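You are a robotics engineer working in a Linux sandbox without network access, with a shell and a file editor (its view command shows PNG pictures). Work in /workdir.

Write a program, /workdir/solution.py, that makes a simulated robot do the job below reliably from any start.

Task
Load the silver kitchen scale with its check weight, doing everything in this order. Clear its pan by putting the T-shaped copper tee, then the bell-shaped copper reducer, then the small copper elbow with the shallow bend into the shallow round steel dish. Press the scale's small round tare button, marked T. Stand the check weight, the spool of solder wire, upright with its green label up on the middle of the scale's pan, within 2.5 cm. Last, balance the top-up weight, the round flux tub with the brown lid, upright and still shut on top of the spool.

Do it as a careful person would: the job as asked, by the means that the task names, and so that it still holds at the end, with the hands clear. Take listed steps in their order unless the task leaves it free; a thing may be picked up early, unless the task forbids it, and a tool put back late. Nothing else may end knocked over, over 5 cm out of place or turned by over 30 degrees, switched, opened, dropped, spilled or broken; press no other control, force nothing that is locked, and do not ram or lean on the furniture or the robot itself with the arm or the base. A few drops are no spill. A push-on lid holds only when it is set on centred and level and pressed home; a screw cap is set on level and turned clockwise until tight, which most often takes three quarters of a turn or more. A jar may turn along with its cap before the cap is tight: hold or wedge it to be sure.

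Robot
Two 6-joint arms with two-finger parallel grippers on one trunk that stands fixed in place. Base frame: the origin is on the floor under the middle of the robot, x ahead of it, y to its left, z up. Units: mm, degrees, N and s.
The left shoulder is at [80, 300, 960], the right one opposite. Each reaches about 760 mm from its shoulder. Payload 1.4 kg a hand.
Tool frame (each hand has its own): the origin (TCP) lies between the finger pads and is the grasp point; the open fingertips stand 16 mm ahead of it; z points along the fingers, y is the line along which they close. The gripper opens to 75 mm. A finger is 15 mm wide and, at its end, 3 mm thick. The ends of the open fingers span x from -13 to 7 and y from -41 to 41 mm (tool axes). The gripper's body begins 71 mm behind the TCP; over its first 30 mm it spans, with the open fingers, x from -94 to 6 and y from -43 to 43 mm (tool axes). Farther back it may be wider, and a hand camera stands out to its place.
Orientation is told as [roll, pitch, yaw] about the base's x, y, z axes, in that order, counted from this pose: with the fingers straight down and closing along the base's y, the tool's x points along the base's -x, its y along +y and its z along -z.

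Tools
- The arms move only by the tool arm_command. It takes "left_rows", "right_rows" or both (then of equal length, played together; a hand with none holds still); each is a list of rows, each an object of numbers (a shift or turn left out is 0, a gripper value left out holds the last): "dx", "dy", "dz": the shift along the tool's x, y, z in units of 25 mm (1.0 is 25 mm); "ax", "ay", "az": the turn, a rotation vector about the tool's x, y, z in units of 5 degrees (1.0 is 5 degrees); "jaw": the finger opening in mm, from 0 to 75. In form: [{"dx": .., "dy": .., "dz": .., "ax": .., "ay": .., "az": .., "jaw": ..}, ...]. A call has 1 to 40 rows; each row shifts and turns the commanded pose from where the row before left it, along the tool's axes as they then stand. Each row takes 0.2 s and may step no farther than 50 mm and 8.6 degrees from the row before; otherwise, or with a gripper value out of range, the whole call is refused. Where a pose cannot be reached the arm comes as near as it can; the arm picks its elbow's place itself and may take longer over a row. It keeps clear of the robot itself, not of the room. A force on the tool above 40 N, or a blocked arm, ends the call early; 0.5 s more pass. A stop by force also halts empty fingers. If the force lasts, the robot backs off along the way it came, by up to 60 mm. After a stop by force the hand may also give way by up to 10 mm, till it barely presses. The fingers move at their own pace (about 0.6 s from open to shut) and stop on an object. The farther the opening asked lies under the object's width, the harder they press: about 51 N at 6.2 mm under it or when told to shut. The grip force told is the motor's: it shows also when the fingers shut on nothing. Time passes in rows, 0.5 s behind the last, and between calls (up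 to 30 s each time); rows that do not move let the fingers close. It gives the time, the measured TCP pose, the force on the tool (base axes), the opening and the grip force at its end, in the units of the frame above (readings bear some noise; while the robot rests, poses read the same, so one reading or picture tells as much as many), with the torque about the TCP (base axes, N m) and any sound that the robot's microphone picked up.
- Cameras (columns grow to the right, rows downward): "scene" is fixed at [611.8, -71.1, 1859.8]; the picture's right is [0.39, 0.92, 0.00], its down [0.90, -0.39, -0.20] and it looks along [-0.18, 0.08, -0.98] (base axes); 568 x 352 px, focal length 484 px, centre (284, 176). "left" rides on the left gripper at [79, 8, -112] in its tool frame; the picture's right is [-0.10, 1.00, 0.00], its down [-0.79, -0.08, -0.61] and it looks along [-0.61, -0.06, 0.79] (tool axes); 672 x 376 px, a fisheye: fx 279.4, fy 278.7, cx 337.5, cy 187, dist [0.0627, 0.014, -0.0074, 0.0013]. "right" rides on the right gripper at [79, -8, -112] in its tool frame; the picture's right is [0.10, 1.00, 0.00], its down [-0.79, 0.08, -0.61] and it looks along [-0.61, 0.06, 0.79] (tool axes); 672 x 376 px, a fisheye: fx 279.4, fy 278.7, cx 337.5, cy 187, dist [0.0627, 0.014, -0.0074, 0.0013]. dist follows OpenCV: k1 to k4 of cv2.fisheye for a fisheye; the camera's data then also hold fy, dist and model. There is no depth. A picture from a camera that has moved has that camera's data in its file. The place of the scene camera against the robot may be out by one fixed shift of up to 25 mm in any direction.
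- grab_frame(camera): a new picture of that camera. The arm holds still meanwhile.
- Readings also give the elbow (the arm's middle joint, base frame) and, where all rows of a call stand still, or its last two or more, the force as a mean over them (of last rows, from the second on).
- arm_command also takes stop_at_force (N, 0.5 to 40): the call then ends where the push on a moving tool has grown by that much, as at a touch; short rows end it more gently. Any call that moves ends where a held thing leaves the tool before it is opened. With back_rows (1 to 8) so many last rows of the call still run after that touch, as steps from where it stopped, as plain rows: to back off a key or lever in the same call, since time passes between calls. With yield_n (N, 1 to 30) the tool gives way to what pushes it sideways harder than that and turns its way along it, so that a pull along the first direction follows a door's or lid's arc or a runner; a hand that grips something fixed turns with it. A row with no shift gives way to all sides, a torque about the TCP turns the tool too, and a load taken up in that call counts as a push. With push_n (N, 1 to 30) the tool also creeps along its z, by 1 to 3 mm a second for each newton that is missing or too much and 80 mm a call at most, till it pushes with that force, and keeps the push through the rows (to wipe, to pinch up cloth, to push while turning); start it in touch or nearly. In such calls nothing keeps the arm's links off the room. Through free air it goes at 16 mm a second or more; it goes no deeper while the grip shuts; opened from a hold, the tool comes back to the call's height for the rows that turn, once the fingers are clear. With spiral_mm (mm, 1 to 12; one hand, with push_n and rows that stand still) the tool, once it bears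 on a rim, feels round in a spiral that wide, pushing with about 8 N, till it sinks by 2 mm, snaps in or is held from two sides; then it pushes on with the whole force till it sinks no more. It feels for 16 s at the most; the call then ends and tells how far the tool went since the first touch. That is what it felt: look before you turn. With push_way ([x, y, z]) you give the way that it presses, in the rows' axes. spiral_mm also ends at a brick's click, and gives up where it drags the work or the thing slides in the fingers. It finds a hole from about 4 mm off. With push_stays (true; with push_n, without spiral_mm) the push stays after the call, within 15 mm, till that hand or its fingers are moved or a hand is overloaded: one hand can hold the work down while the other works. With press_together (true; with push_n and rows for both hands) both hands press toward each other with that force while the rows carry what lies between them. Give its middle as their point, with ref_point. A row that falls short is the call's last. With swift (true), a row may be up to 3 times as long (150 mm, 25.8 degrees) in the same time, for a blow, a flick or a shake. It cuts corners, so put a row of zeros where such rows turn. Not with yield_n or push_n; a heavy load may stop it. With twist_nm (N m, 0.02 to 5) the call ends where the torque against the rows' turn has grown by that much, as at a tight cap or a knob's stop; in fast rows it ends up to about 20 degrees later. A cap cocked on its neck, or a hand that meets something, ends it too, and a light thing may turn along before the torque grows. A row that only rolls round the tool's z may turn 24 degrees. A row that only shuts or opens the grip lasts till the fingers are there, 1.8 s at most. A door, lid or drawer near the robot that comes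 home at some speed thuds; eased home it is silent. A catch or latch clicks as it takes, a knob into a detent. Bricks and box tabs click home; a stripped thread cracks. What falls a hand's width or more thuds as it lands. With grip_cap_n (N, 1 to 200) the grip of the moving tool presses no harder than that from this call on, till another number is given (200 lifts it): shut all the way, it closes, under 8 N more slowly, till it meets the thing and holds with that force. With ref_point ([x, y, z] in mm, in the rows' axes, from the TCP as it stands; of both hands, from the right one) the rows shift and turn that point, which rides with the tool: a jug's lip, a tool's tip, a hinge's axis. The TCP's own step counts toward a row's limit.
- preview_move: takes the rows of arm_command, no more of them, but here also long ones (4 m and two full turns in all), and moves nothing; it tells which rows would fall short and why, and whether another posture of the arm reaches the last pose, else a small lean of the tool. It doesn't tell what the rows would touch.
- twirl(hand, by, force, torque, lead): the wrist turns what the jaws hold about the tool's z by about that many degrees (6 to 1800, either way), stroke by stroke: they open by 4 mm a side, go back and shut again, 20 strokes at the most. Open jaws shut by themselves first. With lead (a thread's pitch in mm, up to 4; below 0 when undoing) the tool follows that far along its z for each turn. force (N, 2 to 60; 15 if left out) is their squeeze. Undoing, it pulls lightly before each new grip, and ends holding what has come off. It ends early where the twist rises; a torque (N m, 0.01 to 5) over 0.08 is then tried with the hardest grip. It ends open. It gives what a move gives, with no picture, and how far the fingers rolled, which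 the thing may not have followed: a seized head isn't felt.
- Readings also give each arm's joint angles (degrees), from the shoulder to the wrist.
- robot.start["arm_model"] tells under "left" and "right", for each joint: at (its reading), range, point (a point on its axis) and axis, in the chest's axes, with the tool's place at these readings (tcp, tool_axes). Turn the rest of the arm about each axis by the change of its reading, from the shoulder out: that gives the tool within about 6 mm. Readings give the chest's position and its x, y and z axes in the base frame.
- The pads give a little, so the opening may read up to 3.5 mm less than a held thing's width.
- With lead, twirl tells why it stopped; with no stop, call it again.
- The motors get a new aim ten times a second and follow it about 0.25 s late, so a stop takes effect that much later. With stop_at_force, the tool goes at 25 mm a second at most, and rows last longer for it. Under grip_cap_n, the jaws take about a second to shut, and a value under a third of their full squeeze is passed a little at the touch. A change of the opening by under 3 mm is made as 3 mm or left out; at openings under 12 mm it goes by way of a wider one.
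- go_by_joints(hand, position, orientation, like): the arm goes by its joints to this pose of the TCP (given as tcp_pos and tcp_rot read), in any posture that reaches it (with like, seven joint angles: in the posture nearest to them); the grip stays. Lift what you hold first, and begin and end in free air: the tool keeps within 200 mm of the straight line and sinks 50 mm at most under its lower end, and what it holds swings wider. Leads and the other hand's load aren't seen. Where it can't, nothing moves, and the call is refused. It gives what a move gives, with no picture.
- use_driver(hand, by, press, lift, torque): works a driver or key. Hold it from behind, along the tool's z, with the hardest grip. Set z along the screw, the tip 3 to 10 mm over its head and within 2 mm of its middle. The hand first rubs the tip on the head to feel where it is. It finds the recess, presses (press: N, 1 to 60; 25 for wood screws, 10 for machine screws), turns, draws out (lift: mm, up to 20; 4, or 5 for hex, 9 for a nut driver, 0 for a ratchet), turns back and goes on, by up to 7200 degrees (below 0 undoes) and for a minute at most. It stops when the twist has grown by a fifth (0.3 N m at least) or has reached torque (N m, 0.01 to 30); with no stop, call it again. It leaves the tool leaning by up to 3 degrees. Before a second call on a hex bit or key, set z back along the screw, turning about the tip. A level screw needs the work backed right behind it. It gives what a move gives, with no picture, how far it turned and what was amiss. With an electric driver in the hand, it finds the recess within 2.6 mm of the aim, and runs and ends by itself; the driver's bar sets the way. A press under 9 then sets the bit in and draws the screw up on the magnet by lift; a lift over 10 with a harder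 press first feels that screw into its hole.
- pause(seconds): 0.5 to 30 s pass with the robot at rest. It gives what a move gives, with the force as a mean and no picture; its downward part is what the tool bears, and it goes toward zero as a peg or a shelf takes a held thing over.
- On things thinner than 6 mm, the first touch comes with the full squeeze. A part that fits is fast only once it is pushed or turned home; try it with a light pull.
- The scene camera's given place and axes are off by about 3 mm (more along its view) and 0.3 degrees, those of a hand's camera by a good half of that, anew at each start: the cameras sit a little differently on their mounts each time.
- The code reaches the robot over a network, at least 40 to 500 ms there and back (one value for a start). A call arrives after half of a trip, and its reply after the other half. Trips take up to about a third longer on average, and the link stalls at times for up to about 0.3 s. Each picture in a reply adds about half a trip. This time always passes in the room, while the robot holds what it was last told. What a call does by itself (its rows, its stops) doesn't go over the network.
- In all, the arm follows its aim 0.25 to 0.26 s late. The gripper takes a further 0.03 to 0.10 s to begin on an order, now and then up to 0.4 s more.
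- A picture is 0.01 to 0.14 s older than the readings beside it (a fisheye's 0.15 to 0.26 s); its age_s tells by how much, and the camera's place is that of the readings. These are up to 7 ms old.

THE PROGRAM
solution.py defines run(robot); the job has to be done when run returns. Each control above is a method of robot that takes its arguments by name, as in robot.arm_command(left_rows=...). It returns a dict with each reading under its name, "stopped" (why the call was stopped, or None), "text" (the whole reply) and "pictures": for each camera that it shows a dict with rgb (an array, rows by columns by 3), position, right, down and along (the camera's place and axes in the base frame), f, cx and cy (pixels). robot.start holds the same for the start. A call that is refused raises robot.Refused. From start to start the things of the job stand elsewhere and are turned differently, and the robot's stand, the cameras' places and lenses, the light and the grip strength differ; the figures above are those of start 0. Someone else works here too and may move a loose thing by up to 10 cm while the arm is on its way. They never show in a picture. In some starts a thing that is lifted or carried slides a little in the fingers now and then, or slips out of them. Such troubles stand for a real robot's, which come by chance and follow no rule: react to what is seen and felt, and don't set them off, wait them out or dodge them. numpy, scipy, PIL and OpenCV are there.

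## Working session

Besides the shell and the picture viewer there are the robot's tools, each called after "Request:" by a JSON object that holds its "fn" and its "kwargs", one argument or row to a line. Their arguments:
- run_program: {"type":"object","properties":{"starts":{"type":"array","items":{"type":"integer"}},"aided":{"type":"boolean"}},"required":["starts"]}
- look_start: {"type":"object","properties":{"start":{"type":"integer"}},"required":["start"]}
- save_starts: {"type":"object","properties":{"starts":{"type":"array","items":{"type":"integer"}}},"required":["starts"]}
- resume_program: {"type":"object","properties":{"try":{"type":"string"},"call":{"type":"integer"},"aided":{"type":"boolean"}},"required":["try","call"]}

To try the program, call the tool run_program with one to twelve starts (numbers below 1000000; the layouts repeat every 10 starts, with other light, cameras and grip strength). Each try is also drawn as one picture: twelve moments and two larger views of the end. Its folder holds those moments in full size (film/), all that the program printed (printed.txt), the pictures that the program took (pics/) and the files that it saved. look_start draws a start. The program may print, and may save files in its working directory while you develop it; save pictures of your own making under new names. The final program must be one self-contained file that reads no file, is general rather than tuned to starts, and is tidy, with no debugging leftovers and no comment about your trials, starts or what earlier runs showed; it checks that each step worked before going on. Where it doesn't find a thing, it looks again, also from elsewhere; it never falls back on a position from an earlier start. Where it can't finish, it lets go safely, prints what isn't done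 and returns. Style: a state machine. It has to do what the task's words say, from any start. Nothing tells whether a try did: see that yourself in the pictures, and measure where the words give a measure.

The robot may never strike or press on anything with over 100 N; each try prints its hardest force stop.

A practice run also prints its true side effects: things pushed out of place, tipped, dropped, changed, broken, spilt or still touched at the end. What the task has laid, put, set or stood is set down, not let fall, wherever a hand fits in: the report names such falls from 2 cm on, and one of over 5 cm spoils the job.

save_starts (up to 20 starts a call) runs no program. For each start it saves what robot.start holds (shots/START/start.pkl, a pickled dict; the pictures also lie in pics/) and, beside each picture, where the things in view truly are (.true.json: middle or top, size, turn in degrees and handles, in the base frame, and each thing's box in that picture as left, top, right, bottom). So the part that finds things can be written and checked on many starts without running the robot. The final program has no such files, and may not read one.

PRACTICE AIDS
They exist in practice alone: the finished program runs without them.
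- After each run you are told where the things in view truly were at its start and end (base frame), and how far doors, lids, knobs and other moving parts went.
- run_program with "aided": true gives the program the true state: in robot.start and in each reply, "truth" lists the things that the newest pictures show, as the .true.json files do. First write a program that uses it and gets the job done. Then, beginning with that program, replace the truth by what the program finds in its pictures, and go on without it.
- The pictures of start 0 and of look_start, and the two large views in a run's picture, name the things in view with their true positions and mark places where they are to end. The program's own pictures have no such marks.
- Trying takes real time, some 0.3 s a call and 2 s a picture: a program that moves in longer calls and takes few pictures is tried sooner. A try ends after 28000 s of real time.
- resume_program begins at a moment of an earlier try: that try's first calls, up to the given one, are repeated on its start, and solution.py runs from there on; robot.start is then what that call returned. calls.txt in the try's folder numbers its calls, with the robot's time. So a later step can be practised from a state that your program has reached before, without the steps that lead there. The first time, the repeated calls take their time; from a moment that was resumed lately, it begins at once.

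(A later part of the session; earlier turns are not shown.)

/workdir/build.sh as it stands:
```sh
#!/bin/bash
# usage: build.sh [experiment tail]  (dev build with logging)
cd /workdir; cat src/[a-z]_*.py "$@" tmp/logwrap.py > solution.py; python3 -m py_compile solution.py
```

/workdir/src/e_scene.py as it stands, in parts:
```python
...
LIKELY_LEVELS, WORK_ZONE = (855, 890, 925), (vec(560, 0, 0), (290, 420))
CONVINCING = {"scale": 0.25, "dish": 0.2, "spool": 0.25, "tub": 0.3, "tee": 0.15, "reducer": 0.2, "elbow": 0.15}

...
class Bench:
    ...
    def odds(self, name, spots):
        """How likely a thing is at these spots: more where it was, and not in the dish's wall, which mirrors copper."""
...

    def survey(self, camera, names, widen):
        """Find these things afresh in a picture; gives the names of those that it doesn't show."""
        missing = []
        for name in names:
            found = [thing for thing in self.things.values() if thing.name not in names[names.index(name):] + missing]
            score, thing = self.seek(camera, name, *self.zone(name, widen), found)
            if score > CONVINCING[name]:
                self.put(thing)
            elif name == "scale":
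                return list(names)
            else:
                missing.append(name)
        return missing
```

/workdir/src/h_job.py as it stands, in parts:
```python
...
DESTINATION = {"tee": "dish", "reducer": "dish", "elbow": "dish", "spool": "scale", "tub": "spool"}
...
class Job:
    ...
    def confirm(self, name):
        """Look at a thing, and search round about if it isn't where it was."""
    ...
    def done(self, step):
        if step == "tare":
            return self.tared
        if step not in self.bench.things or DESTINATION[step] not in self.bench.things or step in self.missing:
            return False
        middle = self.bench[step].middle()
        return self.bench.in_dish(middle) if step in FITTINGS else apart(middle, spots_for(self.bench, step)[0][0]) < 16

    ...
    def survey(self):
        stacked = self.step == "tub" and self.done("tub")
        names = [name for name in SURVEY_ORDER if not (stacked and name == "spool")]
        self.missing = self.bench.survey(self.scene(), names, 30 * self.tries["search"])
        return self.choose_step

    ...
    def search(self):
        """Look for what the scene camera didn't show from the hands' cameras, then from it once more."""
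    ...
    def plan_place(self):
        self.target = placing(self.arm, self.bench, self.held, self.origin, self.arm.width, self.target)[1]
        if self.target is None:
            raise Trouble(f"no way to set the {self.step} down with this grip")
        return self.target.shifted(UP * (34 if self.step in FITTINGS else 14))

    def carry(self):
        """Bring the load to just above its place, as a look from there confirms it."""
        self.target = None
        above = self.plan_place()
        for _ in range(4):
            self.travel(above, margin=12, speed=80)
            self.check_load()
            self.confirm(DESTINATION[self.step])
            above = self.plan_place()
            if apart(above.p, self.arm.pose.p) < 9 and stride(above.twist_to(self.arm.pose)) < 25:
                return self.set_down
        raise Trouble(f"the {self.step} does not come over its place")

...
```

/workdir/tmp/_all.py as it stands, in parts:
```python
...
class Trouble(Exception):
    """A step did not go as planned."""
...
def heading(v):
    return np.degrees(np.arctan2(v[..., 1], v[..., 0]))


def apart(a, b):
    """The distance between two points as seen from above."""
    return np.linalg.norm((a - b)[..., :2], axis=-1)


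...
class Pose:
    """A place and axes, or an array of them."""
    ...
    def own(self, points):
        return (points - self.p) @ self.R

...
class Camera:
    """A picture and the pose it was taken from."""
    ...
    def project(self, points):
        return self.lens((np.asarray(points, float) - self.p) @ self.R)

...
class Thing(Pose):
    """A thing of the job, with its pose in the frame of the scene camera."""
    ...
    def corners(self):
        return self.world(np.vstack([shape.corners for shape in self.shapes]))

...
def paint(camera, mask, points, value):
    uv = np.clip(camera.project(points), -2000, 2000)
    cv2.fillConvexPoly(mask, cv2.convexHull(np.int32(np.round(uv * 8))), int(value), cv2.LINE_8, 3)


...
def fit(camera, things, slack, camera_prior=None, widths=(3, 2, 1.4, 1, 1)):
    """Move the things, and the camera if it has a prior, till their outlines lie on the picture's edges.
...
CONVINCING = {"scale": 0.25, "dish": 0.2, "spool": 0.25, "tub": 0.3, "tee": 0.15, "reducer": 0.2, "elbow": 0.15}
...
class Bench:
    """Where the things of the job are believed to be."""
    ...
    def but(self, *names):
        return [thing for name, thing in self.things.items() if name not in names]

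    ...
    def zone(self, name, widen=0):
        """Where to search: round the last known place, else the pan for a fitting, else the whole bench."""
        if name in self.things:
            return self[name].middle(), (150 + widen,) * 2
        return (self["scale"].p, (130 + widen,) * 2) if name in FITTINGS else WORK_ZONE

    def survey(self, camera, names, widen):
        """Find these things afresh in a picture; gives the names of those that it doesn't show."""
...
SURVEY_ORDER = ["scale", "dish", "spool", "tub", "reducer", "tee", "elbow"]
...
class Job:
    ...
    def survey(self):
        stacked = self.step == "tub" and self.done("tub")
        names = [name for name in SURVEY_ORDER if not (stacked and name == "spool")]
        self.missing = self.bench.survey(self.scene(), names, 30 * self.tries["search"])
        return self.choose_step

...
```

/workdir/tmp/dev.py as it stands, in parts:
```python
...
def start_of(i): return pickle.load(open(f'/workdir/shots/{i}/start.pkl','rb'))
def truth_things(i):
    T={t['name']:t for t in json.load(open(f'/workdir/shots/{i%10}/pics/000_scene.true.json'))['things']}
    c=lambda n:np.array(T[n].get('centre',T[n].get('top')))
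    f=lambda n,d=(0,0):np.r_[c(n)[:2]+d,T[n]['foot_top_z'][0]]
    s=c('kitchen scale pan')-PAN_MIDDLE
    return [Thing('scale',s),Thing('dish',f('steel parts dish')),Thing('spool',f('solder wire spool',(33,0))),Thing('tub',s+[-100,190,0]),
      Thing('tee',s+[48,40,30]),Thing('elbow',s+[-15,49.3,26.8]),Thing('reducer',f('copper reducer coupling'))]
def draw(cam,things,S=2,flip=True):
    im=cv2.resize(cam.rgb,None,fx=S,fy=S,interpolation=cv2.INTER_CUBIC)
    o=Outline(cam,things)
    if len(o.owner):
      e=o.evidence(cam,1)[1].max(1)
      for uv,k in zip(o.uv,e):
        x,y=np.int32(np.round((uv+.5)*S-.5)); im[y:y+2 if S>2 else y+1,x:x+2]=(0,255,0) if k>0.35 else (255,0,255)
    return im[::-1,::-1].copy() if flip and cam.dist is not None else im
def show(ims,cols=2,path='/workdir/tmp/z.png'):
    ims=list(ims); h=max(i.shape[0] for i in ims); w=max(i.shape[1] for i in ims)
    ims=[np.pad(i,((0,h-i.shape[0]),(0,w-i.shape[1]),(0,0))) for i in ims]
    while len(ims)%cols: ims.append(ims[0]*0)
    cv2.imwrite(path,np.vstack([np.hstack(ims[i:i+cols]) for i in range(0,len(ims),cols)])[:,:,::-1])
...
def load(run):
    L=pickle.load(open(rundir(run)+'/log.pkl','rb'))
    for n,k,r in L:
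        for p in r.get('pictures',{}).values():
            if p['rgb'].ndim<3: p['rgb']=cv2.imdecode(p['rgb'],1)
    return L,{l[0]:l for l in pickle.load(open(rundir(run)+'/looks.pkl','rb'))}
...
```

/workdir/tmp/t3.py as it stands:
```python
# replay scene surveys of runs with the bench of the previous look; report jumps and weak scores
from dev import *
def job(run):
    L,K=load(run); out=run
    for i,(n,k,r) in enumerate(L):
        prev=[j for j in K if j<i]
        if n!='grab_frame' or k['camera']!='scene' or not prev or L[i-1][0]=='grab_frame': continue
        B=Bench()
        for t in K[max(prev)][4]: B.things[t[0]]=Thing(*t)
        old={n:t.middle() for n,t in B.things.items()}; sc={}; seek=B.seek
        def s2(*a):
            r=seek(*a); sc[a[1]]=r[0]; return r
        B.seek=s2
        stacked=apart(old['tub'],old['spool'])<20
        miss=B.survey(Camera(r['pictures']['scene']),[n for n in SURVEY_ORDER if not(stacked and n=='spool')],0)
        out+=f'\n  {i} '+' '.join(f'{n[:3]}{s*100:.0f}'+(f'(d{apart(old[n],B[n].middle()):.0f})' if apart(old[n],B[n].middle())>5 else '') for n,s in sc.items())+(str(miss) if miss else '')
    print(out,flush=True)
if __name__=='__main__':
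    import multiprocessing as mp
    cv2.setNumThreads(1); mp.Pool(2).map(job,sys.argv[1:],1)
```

Request:
{"fn": "save_starts", "kwargs": {
  "starts": [140,141,142,143,144,145,146,147,148,149,150,151,152,153,154,155,156,157,158,159]
}}

```text
shots/140: start.pkl, pics/000_scene.true.json, pics/000_right.true.json, pics/000_left.true.json
shots/141: start.pkl, pics/000_scene.true.json, pics/000_right.true.json, pics/000_left.true.json
shots/142: start.pkl, pics/000_scene.true.json, pics/000_right.true.json, pics/000_left.true.json
shots/143: start.pkl, pics/000_scene.true.json, pics/000_right.true.json, pics/000_left.true.json
shots/144: start.pkl, pics/000_scene.true.json, pics/000_right.true.json, pics/000_left.true.json
shots/145: start.pkl, pics/000_scene.true.json, pics/000_right.true.json, pics/000_left.true.json
shots/146: start.pkl, pics/000_scene.true.json, pics/000_right.true.json, pics/000_left.true.json
shots/147: start.pkl, pics/000_scene.true.json, pics/000_right.true.json, pics/000_left.true.json
shots/148: start.pkl, pics/000_scene.true.json, pics/000_right.true.json, pics/000_left.true.json
shots/149: start.pkl, pics/000_scene.true.json, pics/000_right.true.json, pics/000_left.true.json
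shots/150: start.pkl, pics/000_scene.true.json, pics/000_right.true.json, pics/000_left.true.json
shots/151: start.pkl, pics/000_scene.true.json, pics/000_right.true.json, pics/000_left.true.json
shots/152: start.pkl, pics/000_scene.true.json, pics/000_right.true.json, pics/000_left.true.json
shots/153: start.pkl, pics/000_scene.true.json, pics/000_right.true.json, pics/000_left.true.json
shots/154: start.pkl, pics/000_scene.true.json, pics/000_right.true.json, pics/000_left.true.json
shots/155: start.pkl, pics/000_scene.true.json, pics/000_right.true.json, pics/000_left.true.json
shots/156: start.pkl, pics/000_scene.true.json, pics/000_right.true.json, pics/000_left.true.json
shots/157: start.pkl, pics/000_scene.true.json, pics/000_right.true.json, pics/000_left.true.json
shots/158: start.pkl, pics/000_scene.true.json, pics/000_right.true.json, pics/000_left.true.json
shots/159: start.pkl, pics/000_scene.true.json, pics/000_right.true.json, pics/000_left.true.json
```

```bash
cd /workdir/tmp && cat > t2.py <<'E'
from dev import *
def job(i):
    C=Camera(start_of(i)['pictures']['scene']); B=Bench(); sc={}
    seek=B.seek
    def s2(*a):
        r=seek(*a); sc[a[1]]=r[0]; return r
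    B.seek=s2
    miss=B.survey(C,SURVEY_ORDER,0); T={t.name:t for t in truth_things(i)}
    if 'scale' in miss: return i,sc,{},miss
    s=B['scale']
    err={t.name:apart(s.own(t.p),T['scale'].own(T[t.name].p)) for t in B.but('scale')}; err['scale']=np.linalg.norm(s.p-T['scale'].p)/4
    err['yaw']=abs(heading(s.R[:,0])); 
    if 'tee' in B.things: err['teeyaw']=abs(heading(B['tee'].R[:,0]))/2+20*(B['tee'].R[2,2]<0)
    if 'spool' in B.things: err['wire']=abs(heading(B['spool'].R[:,0]))/2
    return i,sc,err,miss
if __name__=='__main__':
    import multiprocessing as mp
    cv2.setNumThreads(1)
    R=mp.Pool(2).map(job,list(range(20))+list(range(100,160)),1)
    for n in SURVEY_ORDER:
        v=sorted((round(r[1].get(n,0)*100),r[0]) for r in R); print(n,CONVINCING[n],v[:5],'median',v[len(v)//2][0])
    for i,sc,err,miss in R:
        bad={k:round(v) for k,v in err.items() if v>7.5}
        if bad or miss: print(i,bad,miss,{k:round(v*100) for k,v in sc.items()})
E
time python3 t2.py
```

```text
scale 0.25 [(40, 139), (46, 19), (48, 106), (49, 2), (49, 118)] median 61
dish 0.2 [(43, 103), (43, 157), (47, 133), (48, 135), (49, 13)] median 64
spool 0.25 [(42, 118), (47, 3), (48, 17), (48, 133), (49, 9)] median 57
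tub 0.3 [(14, 101), (24, 123), (24, 131), (28, 113), (29, 1)] median 53
reducer 0.2 [(46, 1), (47, 3), (47, 103), (47, 157), (48, 133)] median 63
tee 0.15 [(34, 1), (34, 133), (36, 103), (36, 157), (39, 3)] median 53
elbow 0.15 [(41, 1), (41, 133), (42, 103), (46, 123), (46, 135)] median 63
1 {} ['tub'] {'scale': 60, 'dish': 50, 'spool': 51, 'tub': 29, 'reducer': 46, 'tee': 34, 'elbow': 41}
101 {} ['tub'] {'scale': 71, 'dish': 73, 'spool': 59, 'tub': 14, 'reducer': 61, 'tee': 58, 'elbow': 68}
103 {'scale': 8} ['tub'] {'scale': 56, 'dish': 43, 'spool': 51, 'tub': 30, 'reducer': 47, 'tee': 36, 'elbow': 42}
113 {} ['tub'] {'scale': 63, 'dish': 54, 'spool': 49, 'tub': 28, 'reducer': 57, 'tee': 47, 'elbow': 54}
120 {'dish': 9} [] {'scale': 50, 'dish': 63, 'spool': 61, 'tub': 57, 'reducer': 62, 'tee': 56, 'elbow': 66}
123 {} ['tub'] {'scale': 64, 'dish': 50, 'spool': 49, 'tub': 24, 'reducer': 57, 'tee': 43, 'elbow': 46}
131 {} ['tub'] {'scale': 70, 'dish': 56, 'spool': 58, 'tub': 24, 'reducer': 55, 'tee': 53, 'elbow': 60}
140 {'dish': 11, 'spool': 8, 'scale': 8} [] {'scale': 52, 'dish': 64, 'spool': 58, 'tub': 61, 'reducer': 69, 'tee': 61, 'elbow': 73}
real	4m41.997s
user	9m9.892s
sys	0m2.503s
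```

```bash
cd /workdir/tmp && python3 - <<'E'
from dev import *
L,K=load('022_start1'); ims=[Camera(L[24][2]['pictures']['scene']).rgb, Camera(start_of(101)['pictures']['scene']).rgb, Camera(start_of(140)['pictures']['scene']).rgb, Camera(start_of(120)['pictures']['scene']).rgb]
show(ims,2)
E
```

```text
(no output)
```

View /workdir/tmp/z.png

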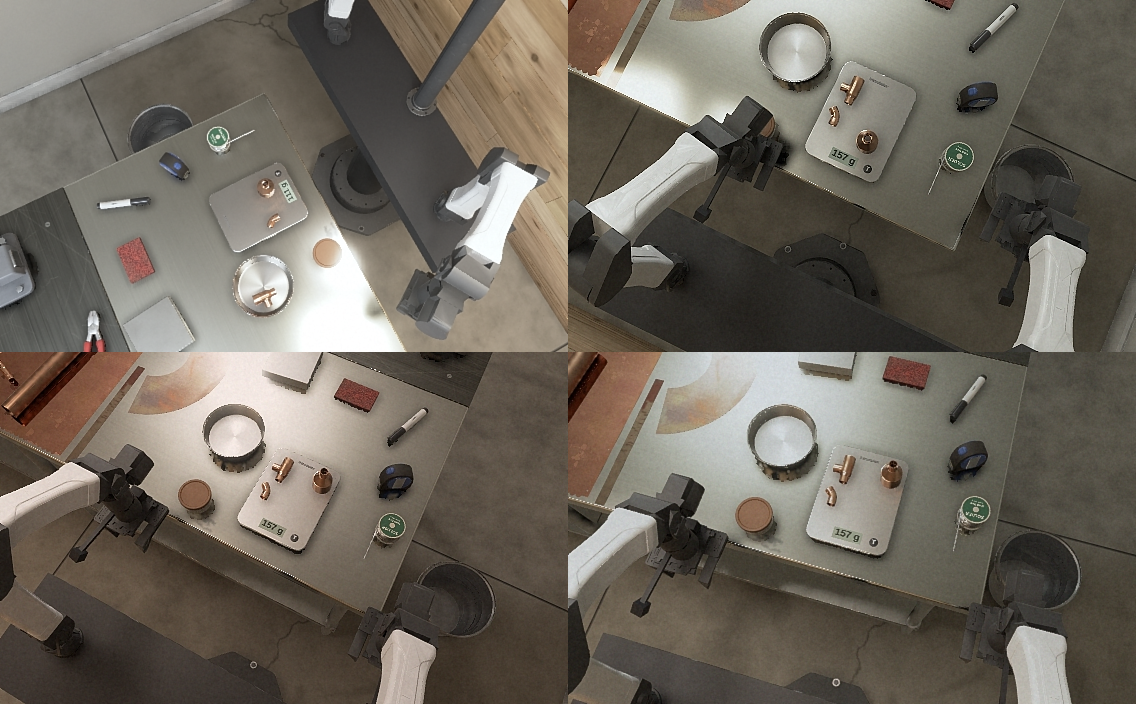

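```bash
cd /workdir/tmp && cat > t4.py <<'E'
from dev import *
def job(i):
    C=Camera(start_of(i)['pictures']['scene']); B=Bench(); miss=B.survey(C,SURVEY_ORDER,0); out={}
    for n in SURVEY_ORDER[1:]:
        if n in miss: continue
        m=np.zeros_like(C.blind); paint(C,m,B[n].corners(),1); m=cv2.dilate(m,np.ones((9,9),np.uint8))
        pic=dict(start_of(i)['pictures']['scene']); pic['rgb']=cv2.inpaint(np.ascontiguousarray(pic['rgb'][...,:3]),m,3,cv2.INPAINT_TELEA); C2=Camera(pic)
        B2=Bench(); B2.things={k:v for k,v in B.things.items() if k!=n and (n!='dish' or 1)}
        out[n]=B2.seek(C2,n,*B2.zone(n,90),B2.but())[0]
    return i,out
if __name__=='__main__':
    import multiprocessing as mp
    cv2.setNumThreads(1)
    R=mp.Pool(2).map(job,list(range(100,130)),1)
    for n in SURVEY_ORDER[1:]:
        v=sorted((round(r[1].get(n,0)*100),r[0]) for r in R)[::-1]; print(n,CONVINCING[n],v[:6],'median',v[len(v)//2][0])
    ims=[]
    for i in (140,120):
        C=Camera(start_of(i)['pictures']['scene']); B=Bench(); B.survey(C,SURVEY_ORDER,0); s=B['scale']; print(s.p,heading(s.R[:,0]),truth_things(i)[0].p)
        uv=np.int32(C.project(s.p)*4); ims.append(draw(C,B.but(),4)[uv[1]-420:uv[1]+280,uv[0]-520:uv[0]+250])
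    show(ims,2)
E
time python3 t4.py
```

```text
dish 0.2 [(42, 129), (42, 119), (41, 118), (39, 114), (39, 100), (37, 126)] median 28
spool 0.25 [(34, 121), (32, 120), (32, 108), (32, 106), (31, 124), (31, 109)] median 22
tub 0.3 [(25, 120), (16, 116), (15, 129), (15, 121), (14, 128), (14, 119)] median 0
reducer 0.2 [(51, 123), (47, 113), (40, 103), (27, 115), (24, 122), (24, 121)] median 19
tee 0.15 [(39, 123), (39, 113), (33, 103), (25, 120), (25, 115), (24, 101)] median 17
elbow 0.15 [(50, 101), (44, 123), (42, 113), (38, 115), (38, 103), (37, 120)] median 29
[575.6  38.7 866.9] 0.4066474205804828 [560.  20. 890.]
[582.7  24.1 874.2] 0.27397651838674875 [560.  20. 890.]
real	2m13.747s
user	4m6.800s
sys	0m1.400s
```

View /workdir/tmp/z.png

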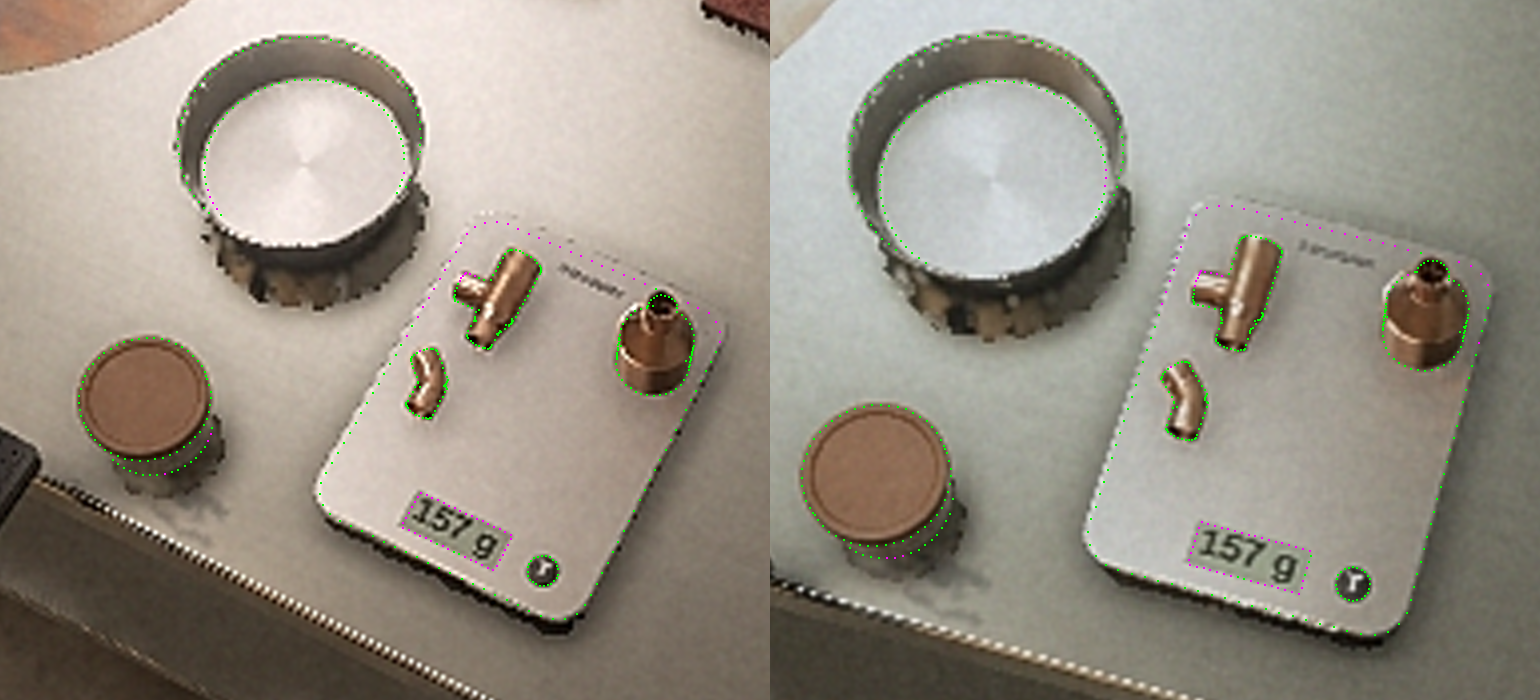

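```bash
cd /workdir/tmp && cat > t5.py <<'E'
from dev import *
def job(i):
    f=f'/workdir/tmp/cache_{i}.pkl'; C=Camera(start_of(i)['pictures']['scene'])
    if not os.path.exists(f):
        B=Bench(); B.survey(C,SURVEY_ORDER,0); pickle.dump([(t.name,t.p,t.R) for t in B.but()],open(f,'wb'))
    T={t.name:t for t in truth_things(i)}; out=[]
    ratio=lambda th:(lambda D:100*(apart(D['dish'].p,D['spool'].p)/apart(T['dish'].p,T['spool'].p)-1))({t.name:t for t in th})
    for names in (None,SURVEY_ORDER,['dish','spool'],['dish','spool','tub','reducer','tee','elbow']):
        th=[Thing(*t) for t in pickle.load(open(f,'rb'))]; C=Camera(start_of(i)['pictures']['scene'])
        if names:
            th=[t for t in th if t.name in names]
            fit(C,th,[(15,0,0,3)]*len(th),(Pose(C.p,C.R),np.diag([1e-4,1e-4,30.**2,1e-10,1e-10,1e-10])),widths=(3,2,2,1.4,1,1,0.8))
        out.append(ratio(th))
    return out
if __name__=='__main__':
    import multiprocessing as mp
    cv2.setNumThreads(1); I=list(range(100,160))
    R=np.array(mp.Pool(2).map(job,I,1)); np.set_printoptions(precision=2)
    print(R.mean(0),R.std(0),R.min(0),R.max(0))
    for i,r in zip(I,R):
        if abs(r).max()>1.3: print(i,r)
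E
time python3 t5.py
```

```text
[ 0.69  0.76 -0.54  1.04] [0.9  0.63 0.99 0.84] [-1.73 -1.11 -3.75 -1.4 ] [3.48 2.8  1.5  2.97]
100 [-0.03  1.45 -3.4   2.05]
102 [1.2  1.17 0.45 1.66]
103 [-1.46 -0.73 -0.28 -0.71]
107 [ 0.06  0.36 -1.97  0.38]
108 [ 0.95  1.5  -0.56  2.04]
109 [ 0.77  1.17 -0.38  1.4 ]
110 [ 1.57  1.15 -0.37  1.61]
112 [-0.12  1.13 -3.75  2.05]
115 [1.67 1.28 0.11 1.57]
118 [ 1.15  1.31 -1.51  2.05]
119 [ 1.43  0.73 -0.2   0.75]
120 [2.95 2.18 1.07 2.42]
121 [ 1.92  1.34 -0.15  1.53]
122 [1.08 0.72 0.18 1.33]
123 [-1.3  -1.11 -1.97 -1.4 ]
125 [-0.59  0.03 -1.59  0.05]
126 [1.46 1.6  0.61 2.21]
128 [1.73 1.   0.54 1.55]
129 [ 0.25  0.39 -1.33  0.24]
130 [ 0.83  1.55 -0.28  1.83]
132 [-0.2   0.54 -1.9   0.57]
133 [1.02 0.72 1.08 1.74]
134 [ 0.88  1.31 -0.02  1.43]
136 [ 1.28  0.9  -1.36  1.1 ]
137 [-0.57  1.45 -2.52  2.04]
138 [ 1.17  1.7  -0.49  2.66]
140 [3.48 2.8  1.5  2.97]
146 [ 0.11  1.   -0.31  1.33]
149 [1.37 1.5  1.02 2.35]
150 [ 1.39  0.74 -0.48  0.87]
154 [ 1.56  0.52 -0.43  0.46]
155 [ 1.01  0.72 -1.55  0.75]
157 [-1.73  0.28 -0.23  1.02]
158 [1.25 1.26 0.89 2.55]
real	3m37.179s
user	7m0.766s
sys	0m2.247s
```

```bash
cd /workdir && python3 - <<'E'
p='src/e_scene.py'; s=open(p).read()
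s=s.replace('"tub": 0.3, "tee"','"tub": 0.2, "tee"')
s=s.replace('''    def survey(self, camera, names, widen):
        """Find these things afresh in a picture; gives the names of those that it doesn't show."""
''','''    def survey(self, camera, names, failures):
        """Find these things afresh in a picture; gives the names of those that it doesn't show.

        With each failure to find one, the search goes wider and asks less.
        """
''')
s=s.replace("*self.zone(name, widen), found)","*self.zone(name, 30 * failures), found)")
s=s.replace("if score > CONVINCING[name]:\n                self.put","if score > CONVINCING[name] + max(0.08 - 0.03 * failures, 0):\n                self.put")
open(p,'w').write(s)
p='src/h_job.py'; s=open(p).read()
s=s.replace('30 * self.tries["search"])','self.tries["search"])')
s=s.replace('''            self.confirm(DESTINATION[self.step])
            above = self.plan_place()
''','''            self.confirm(DESTINATION[self.step])
            if self.step == "tub" and not self.done("spool"):
                raise Trouble("the spool has left the middle of the pan")
            above = self.plan_place()
''')
open(p,'w').write(s)
E
./build.sh
cat > tmp/brief.py <<'E'
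# brief.py RUNNUMBER: compact check of a run's logs
import sys,glob,re
for d in sorted(glob.glob(f'/workdir/runs/{sys.argv[1]}_*')):
    L=open(d+'/dbg.txt').read().split('\n'); out=[]; st=''
    for l in L:
        w=l.split()
        if not w: continue
        if l[0]!=' ':
            st=w[0]+':'+(w[1] if len(w)>1 else '')
            if w[0] in('search','recover','Traceback'): out.append(st+'@'+w[-3])
            if w[0]=='take': out.append(w[1][:3]+w[2][0].upper())
        elif w[0]=='look' and int(w[2][1:])<30: out.append(f'[{st} look{w[1]} {w[2]}]')
        elif w[0]=='go':
            m=[float(x) for x in re.search(r'miss \[([^]]*)\]',l)[1].split()]
            if max(map(abs,m))>6.5: out.append(f'[{st} go{w[1]} miss {m}]')
        elif w[0]=='seek' and not st.startswith('survey'): out.append(f'[{st} seek {w[1]} {w[2]}]')
        elif w[0]=='!' : out.append(f'[{st} {l.strip()[2:90]}]')
        elif w[0]=='grip' and '(0,' in l: out.append(w[-2])
    print(d.split('/')[-1],' '.join(out))
E
python3 tmp/brief.py 022
```

```text
022_start1 teeL 39.2 [approach:reducer seek reducer 0.41] [approach:reducer seek reducer 0.49] redL 44.0 [carry:reducer 38 ['stopped in row 6 (left hand): the held thing left the tool; the commanded pose is n] recover:reducer@39 redL 44.4 elbL 17.6 [press:tare 92 ['heard: click']] spoR 55.9 tubL 73.7
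022_start2 teeL 38.9 [lift:tee 13 ['stopped in row 6 (left hand): the held thing left the tool; the commanded pose is n] recover:tee@14 teeL 38.6 redL 44.6 elbL 18.2 [press:tare 82 ['heard: click']] spoR 55.4 tubL 73.9
022_start7 teeL 39.0 redL 44.2 elbL 18.9 [press:tare 75 ['heard: click']] spoR 55.7 [carry:spool seek scale 0.26] [carry:spool seek scale 0.63] [set_down:spool go91 miss [7.0, 3.5, 3.5]] [set_down:spool seek scale 0.22] [set_down:spool seek scale 0.63] tubR 72.6
022_start9 teeL 39.1 redL 44.6 elbL 18.2 recover:elbow@64 recover:elbow@65 recover:elbow@66 recover:elbow@67 recover:elbow@68
```

Request:
{"fn": "run_program", "kwargs": {
  "starts": [140,106,108,109]
}}

```text
start 140: the program ran to its end; ended at 307 s after 139 calls; force stops 0; side effects: none; picture: runs/026_start140/film.png
truly, at the start (base frame, mm): copper tee middle [608.0, 67.0, 919.0], turned 90.0 degrees; steel parts dish middle [646.0, 214.0, 911.0], turned 170.0 degrees; copper reducer coupling middle [619.0, -33.0, 942.0], turned -18.0 degrees; shallow copper elbow middle [545.0, 75.0, 917.0], turned 90.0 degrees; kitchen scale tare button middle [474.0, -35.0, 909.0], slid to -0.0 (shut 0.0, open 2.0); solder wire spool middle [556.0, -214.0, 911.0], turned 90.0 degrees; kitchen scale pan top [578.0, 20.0, 908.0], turned -90.0 degrees; flux tub middle [460.0, 210.0, 908.0], turned 90.0 degrees; flux tub lid middle [460.0, 210.0, 924.0], turned 90.0 degrees; eighth bend of the thin copper strip middle [420.0, 541.0, 890.0], turned to -0.0 degrees (shut 0.0, open 70.0); seventh bend of the thin copper strip middle [457.0, 542.0, 890.0], turned to -0.0 degrees (shut 0.0, open 70.0); sixth bend of the thin copper strip middle [493.0, 542.0, 890.0], turned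 to -0.0 degrees (shut 0.0, open 70.0); fifth bend of the thin copper strip middle [529.0, 543.0, 890.0], turned to -0.0 degrees (shut 0.0, open 70.0); thin copper strip middle [565.0, 543.0, 890.0], turned 90.0 degrees; kitchen scale middle [560.0, 20.0, 899.0], turned -90.0 degrees; fourth bend of the thin copper strip middle [601.0, 544.0, 890.0], turned to -0.0 degrees (shut 0.0, open 70.0)
truly, at the end (base frame, mm): copper tee middle [664.0, 243.0, 915.0], turned 111.0 degrees; steel parts dish middle [646.0, 214.0, 911.0], turned 170.0 degrees; copper reducer coupling middle [670.0, 186.0, 938.0], turned -26.0 degrees; shallow copper elbow middle [628.0, 206.0, 913.0], turned 28.0 degrees; kitchen scale tare button middle [474.0, -35.0, 909.0], slid to -0.0 (shut 0.0, open 2.0); solder wire spool middle [550.0, -10.0, 929.0], turned 137.0 degrees; kitchen scale pan top [578.0, 20.0, 908.0], turned -90.0 degrees; flux tub middle [573.0, 15.0, 968.0], turned 67.0 degrees; eighth bend of the thin copper strip middle [420.0, 541.0, 890.0], turned to -0.0 degrees (shut 0.0, open 70.0); seventh bend of the thin copper strip middle [457.0, 542.0, 890.0], turned to -0.0 degrees (shut 0.0, open 70.0); sixth bend of the thin copper strip middle [493.0, 542.0, 890.0], turned to -0.0 degrees (shut 0.0, open 70.0); fifth bend of the thin copper strip middle [529.0, 543.0, 890.0], turned to -0.0 degrees (shut 0.0, open 70.0); thin copper strip middle [565.0, 543.0, 890.0], turned 90.0 degrees; fourth bend of the thin copper strip middle [601.0, 544.0, 890.0], turned to -0.0 degrees (shut 0.0, open 70.0); third bend of the thin copper strip middle [637.0, 544.0, 890.0], turned to -0.0 degrees (shut 0.0, open 70.0)
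truly, parts that move: kitchen scale tare button slides from 0 (shut) to 2 (open) mm: -0 at the start, -0 to 2 on the way, -0 at the end; eighth bend of the thin copper strip turns from 0 (shut) to 70 (open) degrees: -0 at the start, -0 to -0 on the way, -0 at the end; seventh bend of the thin copper strip turns from 0 (shut) to 70 (open) degrees: -0 at the start, -0 to -0 on the way, -0 at the end; sixth bend of the thin copper strip turns from 0 (shut) to 70 (open) degrees: -0 at the start, -0 to -0 on the way, -0 at the end; fifth bend of the thin copper strip turns from 0 (shut) to 70 (open) degrees: -0 at the start, -0 to -0 on the way, -0 at the end; fourth bend of the thin copper strip turns from 0 (shut) to 70 (open) degrees: -0 at the start, -0 to -0 on the way, -0 at the end; third bend of the thin copper strip turns from 0 (shut) to 70 (open) degrees: -0 at the start, -0 to -0 on the way, -0 at the end; second bend of the thin copper strip turns from 0 (shut) to 70 (open) degrees: -0 at the start, -0 to -0 on the way, -0 at the end
The scale has been moved.
The scale has been moved.
The job is done.

start 106: the program ran to its end; ended at 314 s after 138 calls; force stops 0; side effects: none; picture: runs/026_start106/film.png
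truly, at the start (base frame, mm): copper tee middle [608.0, 17.0, 919.0], turned 90.0 degrees; steel parts dish middle [664.0, 170.0, 911.0], turned -123.0 degrees; copper reducer coupling middle [509.0, -55.0, 942.0], turned 103.0 degrees; shallow copper elbow middle [545.0, 25.0, 917.0], turned 90.0 degrees; kitchen scale tare button middle [474.0, -85.0, 909.0], slid to -0.0 (shut 0.0, open 2.0); solder wire spool middle [461.0, -267.0, 911.0], turned 90.0 degrees; kitchen scale pan top [578.0, -30.0, 908.0], turned -90.0 degrees; flux tub middle [460.0, 160.0, 908.0], turned 90.0 degrees; flux tub lid middle [460.0, 160.0, 924.0], turned 90.0 degrees; eighth bend of the thin copper strip middle [420.0, 491.0, 890.0], turned to -0.0 degrees (shut 0.0, open 70.0); seventh bend of the thin copper strip middle [457.0, 492.0, 890.0], turned to -0.0 degrees (shut 0.0, open 70.0); sixth bend of the thin copper strip middle [493.0, 492.0, 890.0], turned to -0.0 degrees (shut 0.0, open 70.0); fifth bend of the thin copper strip middle [529.0, 493.0, 890.0], turned to -0.0 degrees (shut 0.0, open 70.0); thin copper strip middle [565.0, 493.0, 890.0], turned 90.0 degrees; fourth bend of the thin copper strip middle [601.0, 494.0, 890.0], turned to -0.0 degrees (shut 0.0, open 70.0); kitchen scale middle [560.0, -30.0, 899.0], turned -90.0 degrees
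truly, at the end (base frame, mm): copper tee middle [689.0, 192.0, 915.0], turned 90.0 degrees; steel parts dish middle [664.0, 170.0, 911.0], turned -123.0 degrees; copper reducer coupling middle [667.0, 135.0, 938.0], turned 109.0 degrees; shallow copper elbow middle [629.0, 177.0, 913.0], turned 29.0 degrees; kitchen scale tare button middle [474.0, -85.0, 909.0], slid to -0.0 (shut 0.0, open 2.0); solder wire spool middle [550.0, -42.0, 929.0], turned 115.0 degrees; kitchen scale pan top [578.0, -30.0, 908.0], turned -90.0 degrees; flux tub middle [580.0, -28.0, 968.0], turned 72.0 degrees; eighth bend of the thin copper strip middle [420.0, 491.0, 890.0], turned to -0.0 degrees (shut 0.0, open 70.0); seventh bend of the thin copper strip middle [457.0, 492.0, 890.0], turned to -0.0 degrees (shut 0.0, open 70.0); sixth bend of the thin copper strip middle [493.0, 492.0, 890.0], turned to -0.0 degrees (shut 0.0, open 70.0); fifth bend of the thin copper strip middle [529.0, 493.0, 890.0], turned to -0.0 degrees (shut 0.0, open 70.0); thin copper strip middle [565.0, 493.0, 890.0], turned 90.0 degrees; fourth bend of the thin copper strip middle [601.0, 494.0, 890.0], turned to -0.0 degrees (shut 0.0, open 70.0); third bend of the thin copper strip middle [637.0, 494.0, 890.0], turned to -0.0 degrees (shut 0.0, open 70.0); first bend of the large copper sheet middle [628.0, 550.0, 890.0], turned to -0.0 degrees (shut 0.0, open 45.0)
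truly, parts that move: kitchen scale tare button slides from 0 (shut) to 2 (open) mm: -0 at the start, -0 to 2 on the way, -0 at the end; eighth bend of the thin copper strip turns from 0 (shut) to 70 (open) degrees: -0 at the start, -0 to -0 on the way, -0 at the end; seventh bend of the thin copper strip turns from 0 (shut) to 70 (open) degrees: -0 at the start, -0 to -0 on the way, -0 at the end; sixth bend of the thin copper strip turns from 0 (shut) to 70 (open) degrees: -0 at the start, -0 to -0 on the way, -0 at the end; fifth bend of the thin copper strip turns from 0 (shut) to 70 (open) degrees: -0 at the start, -0 to -0 on the way, -0 at the end; fourth bend of the thin copper strip turns from 0 (shut) to 70 (open) degrees: -0 at the start, -0 to -0 on the way, -0 at the end; third bend of the thin copper strip turns from 0 (shut) to 70 (open) degrees: -0 at the start, -0 to -0 on the way, -0 at the end; second bend of the thin copper strip turns from 0 (shut) to 70 (open) degrees: -0 at the start, -0 to -0 on the way, -0 at the end
Trouble in lift (spool): stopped in row 10 (right hand): the held thing left the tool
The job is done.

start 108: the program ran to its end; ended at 389 s after 183 calls; force stops 0; side effects: none; picture: runs/026_start108/film.png
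truly, at the start (base frame, mm): copper tee middle [558.0, 17.0, 919.0], turned 90.0 degrees; steel parts dish middle [655.0, 181.0, 911.0], turned 10.0 degrees; copper reducer coupling middle [477.0, -60.0, 942.0], turned 177.0 degrees; shallow copper elbow middle [495.0, 25.0, 917.0], turned 90.0 degrees; kitchen scale tare button middle [424.0, -85.0, 909.0], slid to -0.0 (shut 0.0, open 2.0); solder wire spool middle [506.0, -228.0, 911.0], turned 90.0 degrees; kitchen scale pan top [528.0, -30.0, 908.0], turned -90.0 degrees; flux tub middle [410.0, 160.0, 908.0], turned 90.0 degrees; flux tub lid middle [410.0, 160.0, 924.0], turned 90.0 degrees; eighth bend of the thin copper strip middle [370.0, 491.0, 890.0], turned to -0.0 degrees (shut 0.0, open 70.0); seventh bend of the thin copper strip middle [407.0, 492.0, 890.0], turned to -0.0 degrees (shut 0.0, open 70.0); sixth bend of the thin copper strip middle [443.0, 492.0, 890.0], turned to -0.0 degrees (shut 0.0, open 70.0); fifth bend of the thin copper strip middle [479.0, 493.0, 890.0], turned to -0.0 degrees (shut 0.0, open 70.0); thin copper strip middle [515.0, 493.0, 890.0], turned 90.0 degrees; fourth bend of the thin copper strip middle [551.0, 494.0, 890.0], turned to -0.0 degrees (shut 0.0, open 70.0); kitchen scale middle [510.0, -30.0, 899.0], turned -90.0 degrees
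truly, at the end (base frame, mm): copper tee middle [680.0, 206.0, 915.0], turned 96.0 degrees; steel parts dish middle [655.0, 181.0, 911.0], turned 10.0 degrees; copper reducer coupling middle [658.0, 149.0, 938.0], turned -162.0 degrees; shallow copper elbow middle [623.0, 183.0, 913.0], turned 45.0 degrees; kitchen scale tare button middle [424.0, -85.0, 909.0], slid to -0.0 (shut 0.0, open 2.0); solder wire spool middle [476.0, -42.0, 929.0], turned 109.0 degrees; kitchen scale pan top [528.0, -30.0, 908.0], turned -90.0 degrees; flux tub middle [410.0, 160.0, 908.0], turned 90.0 degrees; flux tub lid middle [410.0, 160.0, 924.0], turned 90.0 degrees; first bend of the large copper sheet middle [578.0, 550.0, 890.0], turned to -0.0 degrees (shut 0.0, open 45.0); tape measure middle [660.0, -230.0, 923.0], turned 120.0 degrees
truly, parts that move: kitchen scale tare button slides from 0 (shut) to 2 (open) mm: -0 at the start, -0 to 2 on the way, -0 at the end; eighth bend of the thin copper strip turns from 0 (shut) to 70 (open) degrees: -0 at the start, -0 to -0 on the way, -0 at the end; seventh bend of the thin copper strip turns from 0 (shut) to 70 (open) degrees: -0 at the start, -0 to -0 on the way, -0 at the end; sixth bend of the thin copper strip turns from 0 (shut) to 70 (open) degrees: -0 at the start, -0 to -0 on the way, -0 at the end; fifth bend of the thin copper strip turns from 0 (shut) to 70 (open) degrees: -0 at the start, -0 to -0 on the way, -0 at the end; fourth bend of the thin copper strip turns from 0 (shut) to 70 (open) degrees: -0 at the start, -0 to -0 on the way, -0 at the end; third bend of the thin copper strip turns from 0 (shut) to 70 (open) degrees: -0 at the start, -0 to -0 on the way, -0 at the end; first bend of the thin copper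 strip turns from 0 (shut) to 70 (open) degrees: -0 at the start, -0 to -0 on the way, -0 at the end
The scale has been moved.
The scale has been moved.
Trouble in set_down (spool): lost sight of the scale
The scale has been moved.
The scale has been moved.
The scale has been moved.
Trouble in set_down (spool): lost sight of the scale
Trouble in set_down (spool): the spool keeps missing its place
Not done: stand the spool on the middle of the pan; balance the tub on the spool

start 109: the program ran to its end; ended at 259 s after 115 calls; force stops 0; side effects: none; picture: runs/026_start109/film.png
truly, at the start (base frame, mm): copper tee middle [558.0, 67.0, 919.0], turned 90.0 degrees; steel parts dish middle [563.0, 235.0, 911.0], turned 67.0 degrees; copper reducer coupling middle [460.0, -34.0, 942.0], turned 44.0 degrees; shallow copper elbow middle [495.0, 75.0, 917.0], turned 90.0 degrees; kitchen scale tare button middle [424.0, -35.0, 909.0], slid to -0.0 (shut 0.0, open 2.0); solder wire spool middle [434.0, -247.0, 911.0], turned 90.0 degrees; kitchen scale pan top [528.0, 20.0, 908.0], turned -90.0 degrees; flux tub middle [410.0, 210.0, 908.0], turned 90.0 degrees; flux tub lid middle [410.0, 210.0, 924.0], turned 90.0 degrees; eighth bend of the thin copper strip middle [370.0, 541.0, 890.0], turned to -0.0 degrees (shut 0.0, open 70.0); seventh bend of the thin copper strip middle [407.0, 542.0, 890.0], turned to -0.0 degrees (shut 0.0, open 70.0); sixth bend of the thin copper strip middle [443.0, 542.0, 890.0], turned to -0.0 degrees (shut 0.0, open 70.0); fifth bend of the thin copper strip middle [479.0, 543.0, 890.0], turned to -0.0 degrees (shut 0.0, open 70.0); thin copper strip middle [515.0, 543.0, 890.0], turned 90.0 degrees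; kitchen scale middle [510.0, 20.0, 899.0], turned -90.0 degrees; fourth bend of the thin copper strip middle [551.0, 544.0, 890.0], turned to -0.0 degrees (shut 0.0, open 70.0)
truly, at the end (base frame, mm): copper tee middle [579.0, 256.0, 915.0], turned 85.0 degrees; steel parts dish middle [563.0, 235.0, 911.0], turned 67.0 degrees; copper reducer coupling middle [575.0, 208.0, 938.0], turned 39.0 degrees; shallow copper elbow middle [534.0, 228.0, 913.0], turned 58.0 degrees; kitchen scale tare button middle [424.0, -35.0, 909.0], slid to -0.0 (shut 0.0, open 2.0); solder wire spool middle [503.0, 7.0, 929.0], turned 119.0 degrees; kitchen scale pan top [528.0, 20.0, 908.0], turned -90.0 degrees; flux tub middle [533.0, 20.0, 968.0], turned 74.0 degrees
truly, parts that move: kitchen scale tare button slides from 0 (shut) to 2 (open) mm: -0 at the start, -0 to 2 on the way, -0 at the end; eighth bend of the thin copper strip turns from 0 (shut) to 70 (open) degrees: -0 at the start, -0 to -0 on the way, -0 at the end; seventh bend of the thin copper strip turns from 0 (shut) to 70 (open) degrees: -0 at the start, -0 to -0 on the way, -0 at the end; sixth bend of the thin copper strip turns from 0 (shut) to 70 (open) degrees: -0 at the start, -0 to -0 on the way, -0 at the end; fifth bend of the thin copper strip turns from 0 (shut) to 70 (open) degrees: -0 at the start, -0 to -0 on the way, -0 at the end; fourth bend of the thin copper strip turns from 0 (shut) to 70 (open) degrees: -0 at the start, -0 to -0 on the way, -0 at the end; third bend of the thin copper strip turns from 0 (shut) to 70 (open) degrees: -0 at the start, -0 to -0 on the way, -0 at the end; first bend of the thin copper strip turns from 0 (shut) to 70 (open) degrees: -0 at the start, -0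 to -0 on the way, -0 at the end
The job is done.
```

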